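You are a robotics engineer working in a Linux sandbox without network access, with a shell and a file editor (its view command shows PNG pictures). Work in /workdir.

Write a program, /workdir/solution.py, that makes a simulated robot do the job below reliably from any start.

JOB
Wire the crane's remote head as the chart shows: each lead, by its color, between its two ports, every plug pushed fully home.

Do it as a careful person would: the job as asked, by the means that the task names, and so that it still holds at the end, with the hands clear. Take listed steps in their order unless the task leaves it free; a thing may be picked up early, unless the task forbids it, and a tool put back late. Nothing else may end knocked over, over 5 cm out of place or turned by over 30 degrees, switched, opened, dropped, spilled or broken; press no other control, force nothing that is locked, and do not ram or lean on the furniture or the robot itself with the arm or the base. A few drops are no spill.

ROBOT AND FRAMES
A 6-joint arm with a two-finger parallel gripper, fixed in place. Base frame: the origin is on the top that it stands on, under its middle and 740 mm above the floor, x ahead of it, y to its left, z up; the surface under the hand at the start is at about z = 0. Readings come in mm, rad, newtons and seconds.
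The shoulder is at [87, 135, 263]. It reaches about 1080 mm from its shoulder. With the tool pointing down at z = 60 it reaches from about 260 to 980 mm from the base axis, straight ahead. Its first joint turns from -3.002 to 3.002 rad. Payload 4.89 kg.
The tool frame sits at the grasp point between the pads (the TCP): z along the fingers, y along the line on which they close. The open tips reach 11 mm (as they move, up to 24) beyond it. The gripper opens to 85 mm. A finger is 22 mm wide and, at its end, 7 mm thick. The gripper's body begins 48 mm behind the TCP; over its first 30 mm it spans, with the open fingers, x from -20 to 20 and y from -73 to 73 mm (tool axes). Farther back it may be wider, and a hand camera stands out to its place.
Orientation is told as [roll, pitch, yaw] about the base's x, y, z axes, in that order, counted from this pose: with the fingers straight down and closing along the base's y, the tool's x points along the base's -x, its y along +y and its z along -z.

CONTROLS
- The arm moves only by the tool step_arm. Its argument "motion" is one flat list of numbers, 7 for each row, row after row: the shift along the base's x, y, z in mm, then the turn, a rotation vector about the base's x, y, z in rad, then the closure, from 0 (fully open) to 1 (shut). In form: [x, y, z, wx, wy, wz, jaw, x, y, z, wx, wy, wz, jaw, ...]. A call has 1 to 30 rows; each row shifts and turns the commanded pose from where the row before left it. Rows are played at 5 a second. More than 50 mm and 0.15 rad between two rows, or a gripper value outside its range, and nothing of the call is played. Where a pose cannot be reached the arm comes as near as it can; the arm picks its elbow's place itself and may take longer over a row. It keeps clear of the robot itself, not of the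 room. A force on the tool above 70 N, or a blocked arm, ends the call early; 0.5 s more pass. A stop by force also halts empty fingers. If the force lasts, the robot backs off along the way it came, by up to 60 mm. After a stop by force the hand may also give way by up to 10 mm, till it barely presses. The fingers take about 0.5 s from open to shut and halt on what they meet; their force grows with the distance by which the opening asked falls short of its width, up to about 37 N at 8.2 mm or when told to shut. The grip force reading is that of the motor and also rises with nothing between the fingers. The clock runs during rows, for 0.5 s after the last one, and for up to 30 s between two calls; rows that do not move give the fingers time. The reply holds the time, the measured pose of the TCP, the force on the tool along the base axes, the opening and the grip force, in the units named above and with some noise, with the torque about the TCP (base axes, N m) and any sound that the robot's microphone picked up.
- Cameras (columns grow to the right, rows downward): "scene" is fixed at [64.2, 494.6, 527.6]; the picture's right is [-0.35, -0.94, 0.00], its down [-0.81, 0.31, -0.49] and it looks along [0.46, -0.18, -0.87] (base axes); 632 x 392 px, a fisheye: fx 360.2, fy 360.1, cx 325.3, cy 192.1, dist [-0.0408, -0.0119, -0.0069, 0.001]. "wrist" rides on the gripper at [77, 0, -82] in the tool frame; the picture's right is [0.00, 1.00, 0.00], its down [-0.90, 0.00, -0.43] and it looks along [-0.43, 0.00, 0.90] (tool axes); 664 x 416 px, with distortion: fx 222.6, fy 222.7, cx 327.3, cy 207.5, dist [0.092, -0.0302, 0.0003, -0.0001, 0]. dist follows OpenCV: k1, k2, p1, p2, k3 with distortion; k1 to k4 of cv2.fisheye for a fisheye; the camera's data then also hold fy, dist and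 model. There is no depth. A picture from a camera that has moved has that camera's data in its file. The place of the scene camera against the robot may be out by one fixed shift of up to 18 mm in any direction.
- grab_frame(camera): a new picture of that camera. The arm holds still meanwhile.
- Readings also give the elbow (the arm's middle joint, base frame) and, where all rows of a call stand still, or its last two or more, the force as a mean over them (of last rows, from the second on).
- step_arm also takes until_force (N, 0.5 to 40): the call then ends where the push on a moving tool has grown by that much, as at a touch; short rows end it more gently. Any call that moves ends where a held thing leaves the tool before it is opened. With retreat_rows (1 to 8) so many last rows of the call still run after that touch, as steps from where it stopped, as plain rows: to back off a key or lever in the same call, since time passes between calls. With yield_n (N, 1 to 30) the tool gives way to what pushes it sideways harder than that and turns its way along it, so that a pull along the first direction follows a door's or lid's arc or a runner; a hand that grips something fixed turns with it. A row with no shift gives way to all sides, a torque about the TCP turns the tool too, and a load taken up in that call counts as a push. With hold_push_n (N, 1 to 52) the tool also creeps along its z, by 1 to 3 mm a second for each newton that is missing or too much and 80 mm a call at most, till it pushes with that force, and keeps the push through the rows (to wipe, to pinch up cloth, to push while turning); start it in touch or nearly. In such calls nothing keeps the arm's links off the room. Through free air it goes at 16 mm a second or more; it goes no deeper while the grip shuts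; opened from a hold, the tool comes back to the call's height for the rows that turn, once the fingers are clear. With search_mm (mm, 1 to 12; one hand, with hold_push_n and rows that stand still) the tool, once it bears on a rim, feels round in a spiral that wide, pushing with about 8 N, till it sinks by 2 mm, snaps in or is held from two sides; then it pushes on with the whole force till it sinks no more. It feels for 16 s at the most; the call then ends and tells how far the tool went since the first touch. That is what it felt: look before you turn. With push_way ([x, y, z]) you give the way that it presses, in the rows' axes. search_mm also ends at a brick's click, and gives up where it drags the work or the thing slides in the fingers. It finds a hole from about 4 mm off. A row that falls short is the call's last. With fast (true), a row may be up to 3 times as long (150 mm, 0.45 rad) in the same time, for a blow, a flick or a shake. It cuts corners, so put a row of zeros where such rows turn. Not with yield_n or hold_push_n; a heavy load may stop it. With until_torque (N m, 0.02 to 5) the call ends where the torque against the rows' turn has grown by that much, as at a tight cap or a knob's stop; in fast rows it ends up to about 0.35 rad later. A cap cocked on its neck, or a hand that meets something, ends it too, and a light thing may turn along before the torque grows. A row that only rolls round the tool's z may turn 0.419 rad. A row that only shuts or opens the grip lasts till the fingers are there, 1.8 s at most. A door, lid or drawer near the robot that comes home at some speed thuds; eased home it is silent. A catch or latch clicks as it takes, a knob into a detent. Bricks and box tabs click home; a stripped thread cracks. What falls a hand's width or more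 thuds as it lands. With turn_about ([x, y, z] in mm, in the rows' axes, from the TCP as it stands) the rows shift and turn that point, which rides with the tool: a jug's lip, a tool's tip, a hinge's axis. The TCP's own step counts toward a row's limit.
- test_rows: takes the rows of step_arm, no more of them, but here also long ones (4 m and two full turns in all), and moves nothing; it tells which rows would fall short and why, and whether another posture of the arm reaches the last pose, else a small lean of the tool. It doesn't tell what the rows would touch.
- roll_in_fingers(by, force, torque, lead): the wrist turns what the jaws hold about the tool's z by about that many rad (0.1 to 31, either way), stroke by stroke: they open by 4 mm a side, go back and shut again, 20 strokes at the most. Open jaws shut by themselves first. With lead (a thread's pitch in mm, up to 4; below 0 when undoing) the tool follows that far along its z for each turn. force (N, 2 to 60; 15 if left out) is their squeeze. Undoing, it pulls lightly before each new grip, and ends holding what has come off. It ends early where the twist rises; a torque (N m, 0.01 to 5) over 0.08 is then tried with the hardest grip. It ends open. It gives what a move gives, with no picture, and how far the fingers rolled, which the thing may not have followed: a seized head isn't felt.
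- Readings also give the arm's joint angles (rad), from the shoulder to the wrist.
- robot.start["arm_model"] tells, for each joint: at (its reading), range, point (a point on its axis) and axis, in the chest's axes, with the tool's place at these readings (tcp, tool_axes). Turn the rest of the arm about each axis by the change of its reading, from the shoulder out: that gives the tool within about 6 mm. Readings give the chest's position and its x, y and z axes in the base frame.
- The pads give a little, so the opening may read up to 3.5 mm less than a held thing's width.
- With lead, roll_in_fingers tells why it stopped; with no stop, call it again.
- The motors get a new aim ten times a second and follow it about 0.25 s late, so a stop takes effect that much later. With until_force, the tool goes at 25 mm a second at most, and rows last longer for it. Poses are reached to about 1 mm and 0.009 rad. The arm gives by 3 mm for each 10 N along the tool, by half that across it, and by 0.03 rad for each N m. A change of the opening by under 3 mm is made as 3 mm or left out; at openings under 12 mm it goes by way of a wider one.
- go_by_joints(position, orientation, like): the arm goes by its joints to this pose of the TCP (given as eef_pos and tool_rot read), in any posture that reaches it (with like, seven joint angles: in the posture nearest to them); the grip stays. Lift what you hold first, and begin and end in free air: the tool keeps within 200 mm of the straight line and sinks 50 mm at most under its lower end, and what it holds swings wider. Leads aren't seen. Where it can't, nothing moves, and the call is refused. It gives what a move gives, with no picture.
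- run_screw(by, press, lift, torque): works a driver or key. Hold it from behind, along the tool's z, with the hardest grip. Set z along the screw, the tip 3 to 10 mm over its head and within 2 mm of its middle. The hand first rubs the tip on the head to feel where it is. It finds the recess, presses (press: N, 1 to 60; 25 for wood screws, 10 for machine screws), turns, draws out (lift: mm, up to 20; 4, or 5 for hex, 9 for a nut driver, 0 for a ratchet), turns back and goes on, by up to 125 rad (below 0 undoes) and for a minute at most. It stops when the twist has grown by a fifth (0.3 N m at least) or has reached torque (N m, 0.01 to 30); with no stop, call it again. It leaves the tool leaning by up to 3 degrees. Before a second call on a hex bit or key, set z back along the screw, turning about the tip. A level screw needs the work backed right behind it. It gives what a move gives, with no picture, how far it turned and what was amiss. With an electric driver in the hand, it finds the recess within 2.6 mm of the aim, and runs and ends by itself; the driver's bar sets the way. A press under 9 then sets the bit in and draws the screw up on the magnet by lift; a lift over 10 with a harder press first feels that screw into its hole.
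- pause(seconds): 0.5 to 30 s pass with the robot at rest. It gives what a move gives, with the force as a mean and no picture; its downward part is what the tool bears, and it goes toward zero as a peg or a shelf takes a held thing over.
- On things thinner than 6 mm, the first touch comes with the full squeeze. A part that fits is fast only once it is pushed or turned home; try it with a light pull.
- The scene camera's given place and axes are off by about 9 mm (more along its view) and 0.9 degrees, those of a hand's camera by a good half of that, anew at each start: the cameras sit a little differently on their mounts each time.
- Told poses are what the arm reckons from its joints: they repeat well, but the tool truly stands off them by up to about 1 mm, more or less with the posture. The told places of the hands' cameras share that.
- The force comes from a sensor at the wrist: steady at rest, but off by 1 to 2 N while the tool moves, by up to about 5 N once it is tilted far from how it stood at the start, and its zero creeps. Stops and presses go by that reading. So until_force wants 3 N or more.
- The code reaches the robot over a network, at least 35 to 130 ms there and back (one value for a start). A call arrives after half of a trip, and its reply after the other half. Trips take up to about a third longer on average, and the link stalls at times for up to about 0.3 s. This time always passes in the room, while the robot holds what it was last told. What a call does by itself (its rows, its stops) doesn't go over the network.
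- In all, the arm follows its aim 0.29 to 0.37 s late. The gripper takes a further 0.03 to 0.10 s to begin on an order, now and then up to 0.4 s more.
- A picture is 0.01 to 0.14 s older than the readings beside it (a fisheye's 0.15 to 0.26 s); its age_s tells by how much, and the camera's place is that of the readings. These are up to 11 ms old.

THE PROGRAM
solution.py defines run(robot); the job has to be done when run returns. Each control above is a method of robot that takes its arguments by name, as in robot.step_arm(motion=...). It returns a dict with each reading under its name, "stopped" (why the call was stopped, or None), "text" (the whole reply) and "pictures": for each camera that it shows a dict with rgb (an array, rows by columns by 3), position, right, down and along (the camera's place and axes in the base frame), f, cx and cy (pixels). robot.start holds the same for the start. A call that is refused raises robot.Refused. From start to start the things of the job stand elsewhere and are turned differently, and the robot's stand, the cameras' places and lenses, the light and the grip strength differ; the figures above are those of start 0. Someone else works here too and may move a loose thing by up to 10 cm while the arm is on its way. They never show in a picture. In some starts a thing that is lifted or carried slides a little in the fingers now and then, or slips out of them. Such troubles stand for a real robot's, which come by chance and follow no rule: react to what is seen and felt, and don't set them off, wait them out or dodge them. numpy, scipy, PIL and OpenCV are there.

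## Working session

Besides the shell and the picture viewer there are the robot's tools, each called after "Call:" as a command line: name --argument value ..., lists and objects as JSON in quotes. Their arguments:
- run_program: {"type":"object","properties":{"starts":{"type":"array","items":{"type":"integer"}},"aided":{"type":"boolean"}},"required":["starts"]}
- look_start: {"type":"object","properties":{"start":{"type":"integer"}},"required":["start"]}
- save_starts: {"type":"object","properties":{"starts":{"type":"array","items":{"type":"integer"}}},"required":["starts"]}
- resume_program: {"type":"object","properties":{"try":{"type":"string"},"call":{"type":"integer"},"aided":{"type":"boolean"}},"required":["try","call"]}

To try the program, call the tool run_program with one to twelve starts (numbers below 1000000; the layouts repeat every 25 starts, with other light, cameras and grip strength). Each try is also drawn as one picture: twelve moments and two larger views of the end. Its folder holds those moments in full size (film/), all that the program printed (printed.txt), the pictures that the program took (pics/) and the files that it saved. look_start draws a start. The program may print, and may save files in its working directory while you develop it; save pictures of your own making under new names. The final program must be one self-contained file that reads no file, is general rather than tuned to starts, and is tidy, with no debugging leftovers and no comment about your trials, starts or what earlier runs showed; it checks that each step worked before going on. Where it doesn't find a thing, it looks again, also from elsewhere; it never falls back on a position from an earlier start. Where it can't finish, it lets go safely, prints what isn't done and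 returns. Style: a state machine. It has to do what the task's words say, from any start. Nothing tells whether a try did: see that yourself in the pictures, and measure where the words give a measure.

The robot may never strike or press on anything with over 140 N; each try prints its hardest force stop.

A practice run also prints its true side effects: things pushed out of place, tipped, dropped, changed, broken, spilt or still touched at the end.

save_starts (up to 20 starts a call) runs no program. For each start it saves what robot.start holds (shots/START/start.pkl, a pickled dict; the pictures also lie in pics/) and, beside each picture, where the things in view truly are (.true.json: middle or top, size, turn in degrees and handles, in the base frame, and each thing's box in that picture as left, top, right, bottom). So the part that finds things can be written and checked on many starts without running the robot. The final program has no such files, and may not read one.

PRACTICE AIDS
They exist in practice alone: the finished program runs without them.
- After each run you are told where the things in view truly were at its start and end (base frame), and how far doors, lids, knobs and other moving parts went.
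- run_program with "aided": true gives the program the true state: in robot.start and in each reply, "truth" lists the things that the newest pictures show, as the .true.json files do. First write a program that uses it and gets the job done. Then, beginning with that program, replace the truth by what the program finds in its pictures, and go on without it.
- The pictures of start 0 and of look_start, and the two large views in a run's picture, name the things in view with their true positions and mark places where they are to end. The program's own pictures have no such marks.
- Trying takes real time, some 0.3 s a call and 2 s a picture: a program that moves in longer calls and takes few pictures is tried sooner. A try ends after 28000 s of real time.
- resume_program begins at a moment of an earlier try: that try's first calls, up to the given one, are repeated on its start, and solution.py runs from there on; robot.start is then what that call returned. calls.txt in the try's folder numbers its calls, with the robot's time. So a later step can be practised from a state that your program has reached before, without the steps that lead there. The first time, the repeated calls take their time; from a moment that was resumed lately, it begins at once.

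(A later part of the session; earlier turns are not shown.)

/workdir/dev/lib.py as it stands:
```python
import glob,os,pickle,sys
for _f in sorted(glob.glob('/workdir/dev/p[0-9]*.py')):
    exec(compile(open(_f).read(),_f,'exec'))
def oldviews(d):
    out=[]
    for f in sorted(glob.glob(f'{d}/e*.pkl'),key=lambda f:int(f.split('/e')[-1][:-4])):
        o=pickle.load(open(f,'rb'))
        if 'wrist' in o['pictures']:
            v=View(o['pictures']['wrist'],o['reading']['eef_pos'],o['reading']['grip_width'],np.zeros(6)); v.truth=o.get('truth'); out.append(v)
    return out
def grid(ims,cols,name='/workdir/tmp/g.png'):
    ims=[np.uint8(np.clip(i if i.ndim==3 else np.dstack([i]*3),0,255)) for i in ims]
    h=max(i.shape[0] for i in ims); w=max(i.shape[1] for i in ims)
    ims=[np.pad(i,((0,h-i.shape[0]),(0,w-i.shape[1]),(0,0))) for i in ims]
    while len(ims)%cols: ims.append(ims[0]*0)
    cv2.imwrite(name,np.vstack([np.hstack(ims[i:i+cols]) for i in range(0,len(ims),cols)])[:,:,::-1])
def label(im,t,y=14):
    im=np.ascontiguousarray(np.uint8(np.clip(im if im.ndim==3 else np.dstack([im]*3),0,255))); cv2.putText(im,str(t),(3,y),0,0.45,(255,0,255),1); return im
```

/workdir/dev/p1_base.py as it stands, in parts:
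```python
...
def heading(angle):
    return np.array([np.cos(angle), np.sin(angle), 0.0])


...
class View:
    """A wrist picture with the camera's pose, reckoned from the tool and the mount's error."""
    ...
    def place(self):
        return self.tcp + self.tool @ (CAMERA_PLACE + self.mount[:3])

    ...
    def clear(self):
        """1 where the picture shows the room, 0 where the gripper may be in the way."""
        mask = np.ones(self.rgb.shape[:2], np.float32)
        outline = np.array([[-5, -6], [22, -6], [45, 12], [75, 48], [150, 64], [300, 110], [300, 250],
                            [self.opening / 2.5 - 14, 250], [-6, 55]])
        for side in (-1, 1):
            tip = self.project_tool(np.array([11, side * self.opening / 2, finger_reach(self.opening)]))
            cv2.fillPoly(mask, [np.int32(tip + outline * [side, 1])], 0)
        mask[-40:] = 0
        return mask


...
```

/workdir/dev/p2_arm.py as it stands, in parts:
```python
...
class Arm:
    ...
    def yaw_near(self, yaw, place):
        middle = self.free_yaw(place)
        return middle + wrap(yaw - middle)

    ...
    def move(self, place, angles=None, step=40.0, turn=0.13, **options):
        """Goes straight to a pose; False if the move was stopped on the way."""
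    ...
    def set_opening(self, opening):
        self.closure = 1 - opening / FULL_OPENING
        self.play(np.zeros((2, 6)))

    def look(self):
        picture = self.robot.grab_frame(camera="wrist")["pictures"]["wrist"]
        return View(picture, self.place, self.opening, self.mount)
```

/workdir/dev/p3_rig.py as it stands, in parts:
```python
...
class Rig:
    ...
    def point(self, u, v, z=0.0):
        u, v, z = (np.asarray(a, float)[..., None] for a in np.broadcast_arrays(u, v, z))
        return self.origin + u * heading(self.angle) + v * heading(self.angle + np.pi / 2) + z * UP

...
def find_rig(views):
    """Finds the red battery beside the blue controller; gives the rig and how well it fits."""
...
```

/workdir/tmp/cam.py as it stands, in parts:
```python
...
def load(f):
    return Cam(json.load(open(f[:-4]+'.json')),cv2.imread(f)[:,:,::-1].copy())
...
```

View /workdir/tmp/g.png

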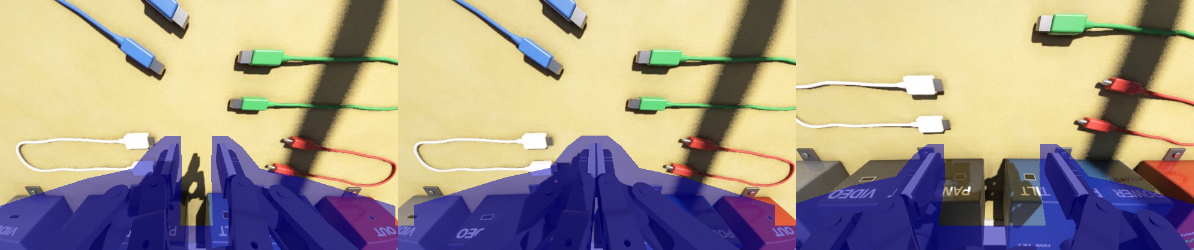

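```bash
cd /workdir; df -h . | tail -1; python3 - <<'E'
s=open('dev/p1_base.py').read()
s=s.replace("[[-5, -6], [22, -6], [45, 12], [75, 48], [150, 64], [300, 110], [300, 250],","[[-5, -6], [22, -6], [38, 10], [66, 48], [104, 56], [170, 84], [340, 165], [340, 250],")
open('dev/p1_base.py','w').write(s)
E
cat >> dev/lib.py <<'E'
class Rec:
    """dev wrapper: logs each picture's readings and truth"""
    def __init__(s,robot):
        s.r=robot; s.start=robot.start; s.Refused=robot.Refused; s.last=robot.start; s.meta=[]; s.tag=''; s.truth=robot.start.get('truth'); s.calls=0; s.log=open('moves.txt','w')
    def step_arm(s,**k):
        o=s.r.step_arm(**k); s.last=o; s.calls+=1
        ex=[l for l in o['text'].split('\n') if l.startswith(('heard','the tool went','mean force'))]
        print(s.calls,s.tag,'t',o['time'],len(k['motion'])//7,{a:b for a,b in k.items() if a!='motion'},o['eef_pos'],o['tool_rot'],'F',o['contact_force'],'w',o['grip_width'],o['grip_force'],'q7',o['joint angles'][-1],(o['stopped'] or '')[:90],ex,file=s.log,flush=True)
        return o
    def __getattr__(s,n):
        f=getattr(s.r,n)
        def g(**k):
            s.calls+=1; return f(**k)
        return g
    def grab_frame(s,camera):
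        o=s.r.grab_frame(camera=camera); s.calls+=1
        s.truth=o.get('truth')
        if camera=='wrist':
            s.meta.append(dict(tag=s.tag,tcp=s.last['eef_pos'],opening=s.last['grip_width'],truth=s.truth,call=s.calls,mount=np.array(getattr(s,'mount',np.zeros(6)))))
            pickle.dump(s.meta,open('meta.pkl','wb'))
            print(s.calls,'PIC',len(s.meta)-1,s.tag,file=s.log,flush=True)
        return o
import json
def rundirs(pat):
    return sorted(glob.glob('/workdir/runs/'+pat),key=lambda d:(int(d.split('/')[-1].split('_')[0]),int(''.join(c for c in d.split('start')[-1].split('_')[0] if c.isdigit()))))
def views(d,tag=None,mount=None,idx=None):
    meta=pickle.load(open(d+'/meta.pkl','rb')); fs=sorted(glob.glob(d+'/pics/*_wrist.png'),key=lambda f:int(f.split('/')[-1].split('_')[0]))[-len(meta):]
    out=[]
    for i,(m,f) in enumerate(zip(meta,fs)):
        if tag is not None and not m['tag'].startswith(tag): continue
        if idx is not None and i not in idx: continue
        p=json.load(open(f[:-4]+'.json')); p['rgb']=cv2.imread(f)[:,:,::-1].copy()
        v=View(p,m['tcp'],m['opening'],m.get('mount',np.zeros(6)) if mount is None else mount); v.truth=m['truth']; v.tag=m['tag']; v.file=f; v.told=np.array(p['position']); v.i=i; out.append(v)
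    return out
E
cat > solution.py <<'E'
import sys; sys.path.insert(0,"/workdir")
from dev.lib import *
D=np.radians
def run(robot):
    r=Rec(robot); a=Arm(r); V=[]
    a.move([*a.place[:2],520])
    r.tag='look'
    for p,yaw,t in (((520,0,520),70,0),((520,0,520),0,10),((520,0,520),-80,25),((450,-30,520),-120,25)):
        a.move(p,(D(yaw),D(t))); V.append(a.look())
    rig,s=find_rig(V); pickle.dump((rig.origin,rig.angle,s),open('rig.pkl','wb'))
    if s<0.3: print('NO RIG'); return
    yaw=rig.inward
    a.move(rig.point(-110,230,500),(yaw,0))
    r.tag='survey'; T={}
    for u,v in ((-110,233),(110,233),(110,93),(-110,93),(-330,93),(-330,233)):
        a.move(rig.point(u,v,190),(yaw,0)); a.look()
        for t in r.truth: T[(t['name'],tuple(np.round(np.array(t['centre'])/20)))]=t
    r.tag='mid'
    for u in (-300,-110,80):
        a.move(rig.point(u,150,120),(yaw,D(42))); a.look()
    r.tag='close'
    for u in (165,60,0,-60,-155,-215,-275,-390):
        a.move(rig.point(u,70,85),(yaw,D(40))); a.look()
    a.move(rig.point(-300,150,150),(yaw,0)); a.closure=1-36/85
    seen=[]
    for t in sorted([t for t in T.values() if 'plug' in t['name']],key=lambda t:t['name']):
        c=np.array(t['centre']); h=D(t['yaw']+90)
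        if any(np.linalg.norm(c-q)<10 for q in seen): continue
        seen.append(c); c=c*[1,1,0]
        y=a.yaw_near(h,c)
        if t['name'][0] in 'rg': y=a.yaw_near(h+np.pi,c)
        a.move(a.aim*[1,1,0]+[0,0,130]); a.move(c+[0,0,130],(y,0))
        r.tag='plugA '+t['name']; a.move(c+30*heading(y)+[0,0,95]); a.look()
        r.tag='plugB '+t['name']; a.move(c-5*heading(h)+[0,0,62]); a.look()
    a.move(a.aim+[0,0,100])
    r.tag='shut'; a.set_opening(0); a.look()
E
```

```text
/dev/vda        252G  1.6G   80G   2% /
```

Call:
run_program --starts '[0,1,2,3,4,5,6,7,8,9,10,11]' --aided true

```text
start 0: the program crashed; ended at 5 s after 3 calls; force stops 0; side effects: none; picture: runs/009_start0/film.png
truly, at the start (base frame, mm): red lead middle [781.0, 295.0, 3.0]; red plug middle [678.0, 346.0, 7.0], turned 77.0 degrees; red plug middle [666.0, 295.0, 7.0], turned 77.0 degrees; green lead middle [726.0, 426.0, 3.0]; green plug middle [598.0, 457.0, 7.0], turned 88.0 degrees; green plug middle [596.0, 405.0, 7.0], turned 88.0 degrees; blue lead middle [378.0, 549.0, 3.0]; blue plug middle [500.0, 499.0, 7.0], turned -124.0 degrees; blue plug middle [471.0, 456.0, 7.0], turned -124.0 degrees; white lead middle [336.0, 318.0, 3.0]; white plug middle [447.0, 347.0, 7.0], turned -89.0 degrees; white plug middle [449.0, 295.0, 7.0], turned -89.0 degrees; wiring chart middle [520.0, -18.0, 183.0], turned -180.0 degrees
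truly, at the end (base frame, mm): red lead middle [781.0, 295.0, 3.0]; red plug middle [678.0, 346.0, 7.0], turned 77.0 degrees; red plug middle [666.0, 295.0, 7.0], turned 77.0 degrees; green lead middle [726.0, 426.0, 3.0]; green plug middle [598.0, 457.0, 7.0], turned 88.0 degrees; green plug middle [596.0, 405.0, 7.0], turned 88.0 degrees; blue lead middle [378.0, 549.0, 3.0]; blue plug middle [500.0, 499.0, 7.0], turned -124.0 degrees; blue plug middle [471.0, 456.0, 7.0], turned -124.0 degrees; white lead middle [336.0, 318.0, 3.0]; white plug middle [447.0, 347.0, 7.0], turned -89.0 degrees; white plug middle [449.0, 295.0, 7.0], turned -89.0 degrees; wiring chart middle [520.0, -18.0, 183.0], turned -180.0 degrees
Traceback (most recent call last):
  File "solution.py", line 9, in run
    a.move(p,(D(yaw),D(t))); V.append(a.look())
                                      ~~~~~~^^
  File "/workdir/dev/p2_arm.py", line 101, in look
    picture = self.robot.grab_frame(camera="wrist")["pictures"]["wrist"]
              ~~~~~~~~~~~~~~~~~~~~~^^^^^^^^^^^^^^^^
  File "/workdir/dev/lib.py", line 38, in grab_frame
    pickle.dump(s.meta,open('meta.pkl','wb'))
    ~~~~~~~~~~~^^^^^^^^^^^^^^^^^^^^^^^^^^^^^^
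AttributeError: Can't get local object 'Rec.__getattr__.<locals>.g'

start 1: the program crashed; ended at 6 s after 3 calls; force stops 0; side effects: none; picture: runs/009_start1/film.png
truly, at the start (base frame, mm): red lead middle [246.0, -721.0, 3.0]; red plug middle [238.0, -606.0, 7.0], turned 17.0 degrees; red plug middle [188.0, -622.0, 7.0], turned 17.0 degrees; green lead middle [394.0, -791.0, 3.0]; green plug middle [392.0, -659.0, 7.0], turned 12.0 degrees; green plug middle [341.0, -670.0, 7.0], turned 12.0 degrees; blue lead middle [323.0, -379.0, 3.0]; blue plug middle [301.0, -508.0, 7.0], turned 159.0 degrees; blue plug middle [253.0, -490.0, 7.0], turned 159.0 degrees; white lead middle [335.0, -470.0, 10.0]; white plug middle [349.0, -583.0, 7.0], turned 169.0 degrees; white plug middle [298.0, -573.0, 7.0], turned 169.0 degrees
truly, at the end (base frame, mm): red lead middle [246.0, -721.0, 3.0]; red plug middle [238.0, -606.0, 7.0], turned 17.0 degrees; red plug middle [188.0, -622.0, 7.0], turned 17.0 degrees; green lead middle [394.0, -791.0, 3.0]; green plug middle [392.0, -659.0, 7.0], turned 12.0 degrees; green plug middle [341.0, -670.0, 7.0], turned 12.0 degrees; blue lead middle [323.0, -379.0, 3.0]; blue plug middle [301.0, -508.0, 7.0], turned 159.0 degrees; blue plug middle [253.0, -490.0, 7.0], turned 159.0 degrees; white lead middle [335.0, -470.0, 10.0]; white plug middle [349.0, -583.0, 7.0], turned 169.0 degrees; white plug middle [298.0, -573.0, 7.0], turned 169.0 degrees
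Traceback (most recent call last):
  File "solution.py", line 9, in run
    a.move(p,(D(yaw),D(t))); V.append(a.look())
                                      ~~~~~~^^
  File "/workdir/dev/p2_arm.py", line 101, in look
    picture = self.robot.grab_frame(camera="wrist")["pictures"]["wrist"]
              ~~~~~~~~~~~~~~~~~~~~~^^^^^^^^^^^^^^^^
  File "/workdir/dev/lib.py", line 38, in grab_frame
    pickle.dump(s.meta,open('meta.pkl','wb'))
    ~~~~~~~~~~~^^^^^^^^^^^^^^^^^^^^^^^^^^^^^^
AttributeError: Can't get local object 'Rec.__getattr__.<locals>.g'

start 2: the program crashed; ended at 5 s after 3 calls; force stops 0; side effects: none; picture: runs/009_start2/film.png
truly, at the start (base frame, mm): red lead middle [760.0, 303.0, 4.0]; red plug middle [663.0, 363.0, 7.0], turned 72.0 degrees; red plug middle [645.0, 313.0, 7.0], turned 71.0 degrees; green lead middle [649.0, 358.0, 3.0]; green plug middle [538.0, 429.0, 7.0], turned 69.0 degrees; green plug middle [520.0, 380.0, 7.0], turned 69.0 degrees; blue lead middle [312.0, 393.0, 4.0]; blue plug middle [427.0, 451.0, 7.0], turned -77.0 degrees; blue plug middle [445.0, 402.0, 7.0], turned -73.0 degrees; white lead middle [270.0, 358.0, 4.0]; white plug middle [382.0, 320.0, 7.0], turned -117.0 degrees; white plug middle [352.0, 281.0, 7.0], turned -120.0 degrees; wiring chart middle [520.0, -18.0, 183.0], turned -180.0 degrees
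truly, at the end (base frame, mm): red lead middle [760.0, 303.0, 4.0]; red plug middle [663.0, 363.0, 7.0], turned 72.0 degrees; red plug middle [645.0, 313.0, 7.0], turned 71.0 degrees; green lead middle [649.0, 358.0, 3.0]; green plug middle [538.0, 429.0, 7.0], turned 69.0 degrees; green plug middle [520.0, 380.0, 7.0], turned 69.0 degrees; blue lead middle [312.0, 393.0, 4.0]; blue plug middle [427.0, 451.0, 7.0], turned -77.0 degrees; blue plug middle [445.0, 402.0, 7.0], turned -73.0 degrees; white lead middle [270.0, 358.0, 4.0]; white plug middle [382.0, 320.0, 7.0], turned -117.0 degrees; white plug middle [352.0, 281.0, 7.0], turned -120.0 degrees; wiring chart middle [520.0, -18.0, 183.0], turned -180.0 degrees
Traceback (most recent call last):
  File "solution.py", line 9, in run
    a.move(p,(D(yaw),D(t))); V.append(a.look())
                                      ~~~~~~^^
  File "/workdir/dev/p2_arm.py", line 101, in look
    picture = self.robot.grab_frame(camera="wrist")["pictures"]["wrist"]
              ~~~~~~~~~~~~~~~~~~~~~^^^^^^^^^^^^^^^^
  File "/workdir/dev/lib.py", line 38, in grab_frame
    pickle.dump(s.meta,open('meta.pkl','wb'))
    ~~~~~~~~~~~^^^^^^^^^^^^^^^^^^^^^^^^^^^^^^
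AttributeError: Can't get local object 'Rec.__getattr__.<locals>.g'

start 3: the program crashed; ended at 5 s after 3 calls; force stops 0; side effects: none; picture: runs/009_start3/film.png
truly, at the start (base frame, mm): red lead middle [757.0, -333.0, 3.0]; red plug middle [711.0, -228.0, 7.0], turned 37.0 degrees; red plug middle [669.0, -259.0, 7.0], turned 37.0 degrees; green lead middle [620.0, -215.0, 3.0]; green plug middle [559.0, -164.0, 7.0], turned 15.0 degrees; green plug middle [509.0, -177.0, 7.0], turned 15.0 degrees; blue lead middle [462.0, 38.0, 3.0]; blue plug middle [587.0, -2.0, 7.0], turned -119.0 degrees; blue plug middle [562.0, -47.0, 7.0], turned -119.0 degrees; white lead middle [552.0, -58.0, 3.0]; white plug middle [657.0, -97.0, 7.0], turned -157.0 degrees; white plug middle [609.0, -117.0, 7.0], turned -157.0 degrees
truly, at the end (base frame, mm): red lead middle [757.0, -333.0, 3.0]; red plug middle [711.0, -228.0, 7.0], turned 37.0 degrees; red plug middle [669.0, -259.0, 7.0], turned 37.0 degrees; green lead middle [620.0, -215.0, 3.0]; green plug middle [559.0, -164.0, 7.0], turned 15.0 degrees; green plug middle [509.0, -177.0, 7.0], turned 15.0 degrees; blue lead middle [462.0, 38.0, 3.0]; blue plug middle [587.0, -2.0, 7.0], turned -119.0 degrees; blue plug middle [562.0, -47.0, 7.0], turned -119.0 degrees; white lead middle [552.0, -58.0, 3.0]; white plug middle [657.0, -97.0, 7.0], turned -157.0 degrees; white plug middle [609.0, -117.0, 7.0], turned -157.0 degrees
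Traceback (most recent call last):
  File "solution.py", line 9, in run
    a.move(p,(D(yaw),D(t))); V.append(a.look())
                                      ~~~~~~^^
  File "/workdir/dev/p2_arm.py", line 101, in look
    picture = self.robot.grab_frame(camera="wrist")["pictures"]["wrist"]
              ~~~~~~~~~~~~~~~~~~~~~^^^^^^^^^^^^^^^^
  File "/workdir/dev/lib.py", line 38, in grab_frame
    pickle.dump(s.meta,open('meta.pkl','wb'))
    ~~~~~~~~~~~^^^^^^^^^^^^^^^^^^^^^^^^^^^^^^
AttributeError: Can't get local object 'Rec.__getattr__.<locals>.g'

start 4: the program crashed; ended at 5 s after 3 calls; force stops 0; side effects: none; picture: runs/009_start4/film.png
truly, at the start (base frame, mm): red lead middle [827.0, 310.0, 3.0]; red plug middle [735.0, 379.0, 7.0], turned 66.0 degrees; red plug middle [714.0, 331.0, 7.0], turned 66.0 degrees; green lead middle [711.0, 384.0, 3.0]; green plug middle [582.0, 410.0, 7.0], turned 90.0 degrees; green plug middle [582.0, 358.0, 7.0], turned 90.0 degrees; blue lead middle [261.0, 356.0, 3.0]; blue plug middle [389.0, 387.0, 7.0], turned -88.0 degrees; blue plug middle [391.0, 335.0, 7.0], turned -88.0 degrees; white lead middle [400.0, 334.0, 3.0]; white plug middle [514.0, 349.0, 7.0], turned -96.0 degrees; white plug middle [509.0, 298.0, 7.0], turned -95.0 degrees; wiring chart middle [541.0, -20.0, 183.0], turned 180.0 degrees
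truly, at the end (base frame, mm): red lead middle [827.0, 310.0, 3.0]; red plug middle [735.0, 379.0, 7.0], turned 66.0 degrees; red plug middle [714.0, 331.0, 7.0], turned 66.0 degrees; green lead middle [711.0, 384.0, 3.0]; green plug middle [582.0, 410.0, 7.0], turned 90.0 degrees; green plug middle [582.0, 358.0, 7.0], turned 90.0 degrees; blue lead middle [261.0, 356.0, 3.0]; blue plug middle [389.0, 387.0, 7.0], turned -88.0 degrees; blue plug middle [391.0, 335.0, 7.0], turned -88.0 degrees; white lead middle [400.0, 334.0, 3.0]; white plug middle [514.0, 349.0, 7.0], turned -96.0 degrees; white plug middle [509.0, 298.0, 7.0], turned -95.0 degrees; wiring chart middle [541.0, -20.0, 183.0], turned 180.0 degrees
Traceback (most recent call last):
  File "solution.py", line 9, in run
    a.move(p,(D(yaw),D(t))); V.append(a.look())
                                      ~~~~~~^^
  File "/workdir/dev/p2_arm.py", line 101, in look
    picture = self.robot.grab_frame(camera="wrist")["pictures"]["wrist"]
              ~~~~~~~~~~~~~~~~~~~~~^^^^^^^^^^^^^^^^
  File "/workdir/dev/lib.py", line 38, in grab_frame
    pickle.dump(s.meta,open('meta.pkl','wb'))
    ~~~~~~~~~~~^^^^^^^^^^^^^^^^^^^^^^^^^^^^^^
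AttributeError: Can't get local object 'Rec.__getattr__.<locals>.g'

start 5: the program crashed; ended at 5 s after 3 calls; force stops 0; side effects: none; picture: runs/009_start5/film.png
truly, at the start (base frame, mm): red lead middle [679.0, 344.0, 4.0]; red plug middle [563.0, 357.0, 7.0], turned 95.0 degrees; red plug middle [571.0, 306.0, 7.0], turned 96.0 degrees; green lead middle [671.0, 359.0, 4.0]; green plug middle [581.0, 452.0, 7.0], turned 61.0 degrees; green plug middle [549.0, 409.0, 7.0], turned 53.0 degrees; blue lead middle [252.0, 334.0, 3.0]; blue plug middle [341.0, 430.0, 7.0], turned -54.0 degrees; blue plug middle [371.0, 388.0, 7.0], turned -54.0 degrees; white lead middle [347.0, 342.0, 4.0]; white plug middle [462.0, 363.0, 7.0], turned -98.0 degrees; white plug middle [455.0, 312.0, 7.0], turned -98.0 degrees; wiring chart middle [520.0, -19.0, 183.0], turned 180.0 degrees
truly, at the end (base frame, mm): red lead middle [679.0, 344.0, 4.0]; red plug middle [563.0, 357.0, 7.0], turned 95.0 degrees; red plug middle [571.0, 306.0, 7.0], turned 96.0 degrees; green lead middle [671.0, 359.0, 4.0]; green plug middle [581.0, 452.0, 7.0], turned 61.0 degrees; green plug middle [549.0, 409.0, 7.0], turned 53.0 degrees; blue lead middle [252.0, 334.0, 3.0]; blue plug middle [341.0, 430.0, 7.0], turned -54.0 degrees; blue plug middle [371.0, 388.0, 7.0], turned -54.0 degrees; white lead middle [347.0, 342.0, 4.0]; white plug middle [462.0, 363.0, 7.0], turned -98.0 degrees; white plug middle [455.0, 312.0, 7.0], turned -98.0 degrees; wiring chart middle [520.0, -19.0, 183.0], turned 180.0 degrees
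Traceback (most recent call last):
  File "solution.py", line 9, in run
    a.move(p,(D(yaw),D(t))); V.append(a.look())
                                      ~~~~~~^^
  File "/workdir/dev/p2_arm.py", line 101, in look
    picture = self.robot.grab_frame(camera="wrist")["pictures"]["wrist"]
              ~~~~~~~~~~~~~~~~~~~~~^^^^^^^^^^^^^^^^
  File "/workdir/dev/lib.py", line 38, in grab_frame
    pickle.dump(s.meta,open('meta.pkl','wb'))
    ~~~~~~~~~~~^^^^^^^^^^^^^^^^^^^^^^^^^^^^^^
AttributeError: Can't get local object 'Rec.__getattr__.<locals>.g'

start 6: the program crashed; ended at 5 s after 3 calls; force stops 0; side effects: none; picture: runs/009_start6/film.png
truly, at the start (base frame, mm): red lead middle [823.0, -366.0, 3.0]; red plug middle [720.0, -315.0, 7.0], turned 77.0 degrees; red plug middle [708.0, -365.0, 7.0], turned 77.0 degrees; green lead middle [603.0, -272.0, 3.0]; green plug middle [565.0, -152.0, 7.0], turned 20.0 degrees; green plug middle [516.0, -170.0, 7.0], turned 20.0 degrees; blue lead middle [547.0, 113.0, 3.0]; blue plug middle [612.0, -1.0, 7.0], turned -162.0 degrees; blue plug middle [563.0, -18.0, 7.0], turned -162.0 degrees; white lead middle [411.0, 10.0, 3.0]; white plug middle [507.0, -53.0, 7.0], turned -137.0 degrees; white plug middle [469.0, -89.0, 7.0], turned -137.0 degrees
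truly, at the end (base frame, mm): red lead middle [823.0, -366.0, 3.0]; red plug middle [720.0, -315.0, 7.0], turned 77.0 degrees; red plug middle [708.0, -365.0, 7.0], turned 77.0 degrees; green lead middle [603.0, -272.0, 3.0]; green plug middle [565.0, -152.0, 7.0], turned 20.0 degrees; green plug middle [516.0, -170.0, 7.0], turned 20.0 degrees; blue lead middle [547.0, 113.0, 3.0]; blue plug middle [612.0, -1.0, 7.0], turned -162.0 degrees; blue plug middle [563.0, -18.0, 7.0], turned -162.0 degrees; white lead middle [411.0, 10.0, 3.0]; white plug middle [507.0, -53.0, 7.0], turned -137.0 degrees; white plug middle [469.0, -89.0, 7.0], turned -137.0 degrees
Traceback (most recent call last):
  File "solution.py", line 9, in run
    a.move(p,(D(yaw),D(t))); V.append(a.look())
                                      ~~~~~~^^
  File "/workdir/dev/p2_arm.py", line 101, in look
    picture = self.robot.grab_frame(camera="wrist")["pictures"]["wrist"]
              ~~~~~~~~~~~~~~~~~~~~~^^^^^^^^^^^^^^^^
  File "/workdir/dev/lib.py", line 38, in grab_frame
    pickle.dump(s.meta,open('meta.pkl','wb'))
    ~~~~~~~~~~~^^^^^^^^^^^^^^^^^^^^^^^^^^^^^^
AttributeError: Can't get local object 'Rec.__getattr__.<locals>.g'

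start 7: the program crashed; ended at 5 s after 3 calls; force stops 0; side effects: none; picture: runs/009_start7/film.png
truly, at the start (base frame, mm): red lead middle [328.0, -823.0, 4.0]; red plug middle [376.0, -717.0, 7.0], turned -15.0 degrees; red plug middle [328.0, -710.0, 7.0], turned -13.0 degrees; green lead middle [370.0, -813.0, 4.0]; green plug middle [472.0, -736.0, 7.0], turned -39.0 degrees; green plug middle [436.0, -695.0, 7.0], turned -37.0 degrees; blue lead middle [461.0, -383.0, 3.0]; blue plug middle [403.0, -501.0, 7.0], turned 142.0 degrees; blue plug middle [362.0, -469.0, 7.0], turned 142.0 degrees; white lead middle [296.0, -454.0, 3.0]; white plug middle [351.0, -555.0, 7.0], turned -165.0 degrees; white plug middle [301.0, -569.0, 7.0], turned -165.0 degrees
truly, at the end (base frame, mm): red lead middle [328.0, -823.0, 4.0]; red plug middle [376.0, -717.0, 7.0], turned -15.0 degrees; red plug middle [328.0, -710.0, 7.0], turned -13.0 degrees; green lead middle [370.0, -813.0, 4.0]; green plug middle [472.0, -736.0, 7.0], turned -39.0 degrees; green plug middle [436.0, -695.0, 7.0], turned -37.0 degrees; blue lead middle [461.0, -383.0, 3.0]; blue plug middle [403.0, -501.0, 7.0], turned 142.0 degrees; blue plug middle [362.0, -469.0, 7.0], turned 142.0 degrees; white lead middle [296.0, -454.0, 3.0]; white plug middle [351.0, -555.0, 7.0], turned -165.0 degrees; white plug middle [301.0, -569.0, 7.0], turned -165.0 degrees
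Traceback (most recent call last):
  File "solution.py", line 9, in run
    a.move(p,(D(yaw),D(t))); V.append(a.look())
                                      ~~~~~~^^
  File "/workdir/dev/p2_arm.py", line 101, in look
    picture = self.robot.grab_frame(camera="wrist")["pictures"]["wrist"]
              ~~~~~~~~~~~~~~~~~~~~~^^^^^^^^^^^^^^^^
  File "/workdir/dev/lib.py", line 38, in grab_frame
    pickle.dump(s.meta,open('meta.pkl','wb'))
    ~~~~~~~~~~~^^^^^^^^^^^^^^^^^^^^^^^^^^^^^^
AttributeError: Can't get local object 'Rec.__getattr__.<locals>.g'

start 8: the program crashed; ended at 6 s after 3 calls; force stops 0; side effects: none; picture: runs/009_start8/film.png
truly, at the start (base frame, mm): red lead middle [385.0, -827.0, 3.0]; red plug middle [364.0, -714.0, 7.0], turned 23.0 degrees; red plug middle [317.0, -734.0, 7.0], turned 23.0 degrees; green lead middle [275.0, -685.0, 5.0]; green plug middle [340.0, -577.0, 7.0], turned -28.0 degrees; green plug middle [294.0, -553.0, 7.0], turned -28.0 degrees; blue lead middle [405.0, -417.0, 4.0]; blue plug middle [499.0, -508.0, 7.0], turned -145.0 degrees; blue plug middle [457.0, -538.0, 7.0], turned -146.0 degrees; white lead middle [356.0, -378.0, 4.0]; white plug middle [345.0, -492.0, 7.0], turned 163.0 degrees; white plug middle [296.0, -475.0, 7.0], turned 161.0 degrees; wiring chart middle [-23.0, -585.0, 183.0], turned 90.0 degrees
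truly, at the end (base frame, mm): red lead middle [385.0, -827.0, 3.0]; red plug middle [364.0, -714.0, 7.0], turned 23.0 degrees; red plug middle [317.0, -734.0, 7.0], turned 23.0 degrees; green lead middle [275.0, -685.0, 5.0]; green plug middle [340.0, -577.0, 7.0], turned -28.0 degrees; green plug middle [294.0, -553.0, 7.0], turned -28.0 degrees; blue lead middle [405.0, -417.0, 4.0]; blue plug middle [499.0, -508.0, 7.0], turned -145.0 degrees; blue plug middle [457.0, -538.0, 7.0], turned -146.0 degrees; white lead middle [356.0, -378.0, 4.0]; white plug middle [345.0, -492.0, 7.0], turned 163.0 degrees; white plug middle [296.0, -475.0, 7.0], turned 161.0 degrees
Traceback (most recent call last):
  File "solution.py", line 9, in run
    a.move(p,(D(yaw),D(t))); V.append(a.look())
                                      ~~~~~~^^
  File "/workdir/dev/p2_arm.py", line 101, in look
    picture = self.robot.grab_frame(camera="wrist")["pictures"]["wrist"]
              ~~~~~~~~~~~~~~~~~~~~~^^^^^^^^^^^^^^^^
  File "/workdir/dev/lib.py", line 38, in grab_frame
    pickle.dump(s.meta,open('meta.pkl','wb'))
    ~~~~~~~~~~~^^^^^^^^^^^^^^^^^^^^^^^^^^^^^^
AttributeError: Can't get local object 'Rec.__getattr__.<locals>.g'

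start 9: the program crashed; ended at 6 s after 3 calls; force stops 0; side effects: none; picture: runs/009_start9/film.png
truly, at the start (base frame, mm): red lead middle [258.0, -840.0, 12.0]; red plug middle [316.0, -756.0, 6.0], turned -37.0 degrees; red plug middle [275.0, -724.0, 6.0], turned -37.0 degrees; green lead middle [369.0, -769.0, 3.0]; green plug middle [461.0, -675.0, 7.0], turned -33.0 degrees; green plug middle [418.0, -647.0, 7.0], turned -33.0 degrees; blue lead middle [395.0, -439.0, 3.0]; blue plug middle [334.0, -504.0, 7.0], turned 170.0 degrees; blue plug middle [283.0, -495.0, 7.0], turned 170.0 degrees; white lead middle [358.0, -318.0, 3.0]; white plug middle [357.0, -433.0, 6.0], turned 166.0 degrees; white plug middle [306.0, -421.0, 6.0], turned 166.0 degrees
truly, at the end (base frame, mm): red lead middle [258.0, -840.0, 12.0]; red plug middle [316.0, -756.0, 6.0], turned -37.0 degrees; red plug middle [275.0, -724.0, 6.0], turned -37.0 degrees; green lead middle [369.0, -769.0, 3.0]; green plug middle [461.0, -675.0, 7.0], turned -33.0 degrees; green plug middle [418.0, -647.0, 7.0], turned -33.0 degrees; blue lead middle [395.0, -439.0, 3.0]; blue plug middle [334.0, -504.0, 7.0], turned 170.0 degrees; blue plug middle [283.0, -495.0, 7.0], turned 170.0 degrees; white lead middle [358.0, -318.0, 3.0]; white plug middle [357.0, -433.0, 6.0], turned 166.0 degrees; white plug middle [306.0, -421.0, 6.0], turned 166.0 degrees
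Traceback (most recent call last):
  File "solution.py", line 9, in run
    a.move(p,(D(yaw),D(t))); V.append(a.look())
                                      ~~~~~~^^
  File "/workdir/dev/p2_arm.py", line 101, in look
    picture = self.robot.grab_frame(camera="wrist")["pictures"]["wrist"]
              ~~~~~~~~~~~~~~~~~~~~~^^^^^^^^^^^^^^^^
  File "/workdir/dev/lib.py", line 38, in grab_frame
    pickle.dump(s.meta,open('meta.pkl','wb'))
    ~~~~~~~~~~~^^^^^^^^^^^^^^^^^^^^^^^^^^^^^^
AttributeError: Can't get local object 'Rec.__getattr__.<locals>.g'

start 10: the program crashed; ended at 7 s after 3 calls; force stops 0; side effects: none; picture: runs/009_start10/film.png
truly, at the start (base frame, mm): red lead middle [293.0, -830.0, 3.0]; red plug middle [363.0, -744.0, 7.0], turned -33.0 degrees; red plug middle [320.0, -716.0, 7.0], turned -33.0 degrees; green lead middle [350.0, -709.0, 7.0]; green plug middle [334.0, -639.0, 7.0], turned -28.0 degrees; green plug middle [288.0, -614.0, 7.0], turned -28.0 degrees; blue lead middle [449.0, -298.0, 3.0]; blue plug middle [450.0, -429.0, 7.0], turned 169.0 degrees; blue plug middle [399.0, -419.0, 7.0], turned 169.0 degrees; white lead middle [389.0, -459.0, 3.0]; white plug middle [359.0, -570.0, 6.0], turned 152.0 degrees; white plug middle [313.0, -546.0, 6.0], turned 152.0 degrees; wiring chart middle [-16.0, -544.0, 183.0], turned 88.0 degrees
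truly, at the end (base frame, mm): red lead middle [293.0, -830.0, 3.0]; red plug middle [363.0, -744.0, 7.0], turned -33.0 degrees; red plug middle [320.0, -716.0, 7.0], turned -33.0 degrees; green lead middle [350.0, -709.0, 7.0]; green plug middle [334.0, -639.0, 7.0], turned -28.0 degrees; green plug middle [288.0, -614.0, 7.0], turned -28.0 degrees; blue lead middle [449.0, -298.0, 3.0]; blue plug middle [450.0, -429.0, 7.0], turned 169.0 degrees; blue plug middle [399.0, -419.0, 7.0], turned 169.0 degrees; white lead middle [389.0, -459.0, 3.0]; white plug middle [359.0, -570.0, 6.0], turned 152.0 degrees; white plug middle [313.0, -546.0, 6.0], turned 152.0 degrees
Traceback (most recent call last):
  File "solution.py", line 9, in run
    a.move(p,(D(yaw),D(t))); V.append(a.look())
                                      ~~~~~~^^
  File "/workdir/dev/p2_arm.py", line 101, in look
    picture = self.robot.grab_frame(camera="wrist")["pictures"]["wrist"]
              ~~~~~~~~~~~~~~~~~~~~~^^^^^^^^^^^^^^^^
  File "/workdir/dev/lib.py", line 38, in grab_frame
    pickle.dump(s.meta,open('meta.pkl','wb'))
    ~~~~~~~~~~~^^^^^^^^^^^^^^^^^^^^^^^^^^^^^^
AttributeError: Can't get local object 'Rec.__getattr__.<locals>.g'

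start 11: the program crashed; ended at 6 s after 3 calls; force stops 0; side effects: none; picture: runs/009_start11/film.png
truly, at the start (base frame, mm): red lead middle [325.0, -862.0, 4.0]; red plug middle [331.0, -746.0, 7.0], turned 9.0 degrees; red plug middle [281.0, -756.0, 7.0], turned 8.0 degrees; green lead middle [327.0, -759.0, 3.0]; green plug middle [365.0, -633.0, 7.0], turned -5.0 degrees; green plug middle [313.0, -628.0, 7.0], turned -5.0 degrees; blue lead middle [384.0, -282.0, 3.0]; blue plug middle [431.0, -405.0, 7.0], turned -171.0 degrees; blue plug middle [380.0, -414.0, 7.0], turned -171.0 degrees; white lead middle [381.0, -473.0, 3.0]; white plug middle [441.0, -573.0, 7.0], turned 174.0 degrees; white plug middle [389.0, -568.0, 7.0], turned 174.0 degrees
truly, at the end (base frame, mm): red lead middle [325.0, -862.0, 4.0]; red plug middle [331.0, -746.0, 7.0], turned 9.0 degrees; red plug middle [281.0, -756.0, 7.0], turned 8.0 degrees; green lead middle [327.0, -759.0, 3.0]; green plug middle [365.0, -633.0, 7.0], turned -5.0 degrees; green plug middle [313.0, -628.0, 7.0], turned -5.0 degrees; blue lead middle [384.0, -282.0, 3.0]; blue plug middle [431.0, -405.0, 7.0], turned -171.0 degrees; blue plug middle [380.0, -414.0, 7.0], turned -171.0 degrees; white lead middle [381.0, -473.0, 3.0]; white plug middle [441.0, -573.0, 7.0], turned 174.0 degrees; white plug middle [389.0, -568.0, 7.0], turned 174.0 degrees
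Traceback (most recent call last):
  File "solution.py", line 9, in run
    a.move(p,(D(yaw),D(t))); V.append(a.look())
                                      ~~~~~~^^
  File "/workdir/dev/p2_arm.py", line 101, in look
    picture = self.robot.grab_frame(camera="wrist")["pictures"]["wrist"]
              ~~~~~~~~~~~~~~~~~~~~~^^^^^^^^^^^^^^^^
  File "/workdir/dev/lib.py", line 38, in grab_frame
    pickle.dump(s.meta,open('meta.pkl','wb'))
    ~~~~~~~~~~~^^^^^^^^^^^^^^^^^^^^^^^^^^^^^^
AttributeError: Can't get local object 'Rec.__getattr__.<locals>.g'
```

```bash
cd /workdir; sed -i "s/mount=np.array(getattr(s,'mount',np.zeros(6)))/mount=np.array(s.mount)/; s/s.calls=0; s.log/s.calls=0; s.mount=np.zeros(6); s.log/" dev/lib.py; rm -rf runs/009_*
```

```text
(no output)
```

Call:
run_program --starts '[1]' --aided true

```text
start 1: the program ran to its end; ended at 103 s after 96 calls; force stops 0; side effects: none; picture: runs/010_start1/film.png
truly, at the start (base frame, mm): red lead middle [246.0, -721.0, 3.0]; red plug middle [238.0, -606.0, 7.0], turned 17.0 degrees; red plug middle [188.0, -622.0, 7.0], turned 17.0 degrees; green lead middle [394.0, -791.0, 3.0]; green plug middle [392.0, -659.0, 7.0], turned 12.0 degrees; green plug middle [341.0, -670.0, 7.0], turned 12.0 degrees; blue lead middle [323.0, -379.0, 3.0]; blue plug middle [301.0, -508.0, 7.0], turned 159.0 degrees; blue plug middle [253.0, -490.0, 7.0], turned 159.0 degrees; white lead middle [335.0, -470.0, 10.0]; white plug middle [349.0, -583.0, 7.0], turned 169.0 degrees; white plug middle [298.0, -573.0, 7.0], turned 169.0 degrees
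truly, at the end (base frame, mm): red lead middle [246.0, -721.0, 3.0]; red plug middle [238.0, -606.0, 7.0], turned 17.0 degrees; red plug middle [188.0, -622.0, 7.0], turned 17.0 degrees; green lead middle [394.0, -791.0, 3.0]; green plug middle [392.0, -659.0, 7.0], turned 12.0 degrees; green plug middle [341.0, -670.0, 7.0], turned 12.0 degrees; blue lead middle [323.0, -379.0, 3.0]; blue plug middle [301.0, -508.0, 7.0], turned 159.0 degrees; blue plug middle [253.0, -490.0, 7.0], turned 159.0 degrees; white lead middle [335.0, -470.0, 10.0]; white plug middle [349.0, -583.0, 7.0], turned 169.0 degrees; white plug middle [298.0, -573.0, 7.0], turned 169.0 degrees; wiring chart middle [-119.0, -570.0, 183.0], turned 90.0 degrees
```

```bash
cd /workdir; d=$(ls -d runs/* | tail -1); grep -c . $d/moves.txt; grep stopped $d/moves.txt | cut -c1-250; python3 - <<'E'
from dev.lib import *
d=rundirs('01*')[-1]; V=views(d); print(len(V))
grid([label(cv2.resize(V[i].rgb,None,fx=.6,fy=.6,interpolation=cv2.INTER_AREA),V[i].tag) for i in (4,7,11,14,18,21,22,33,34)],3)
E
```

```text
96
38
```

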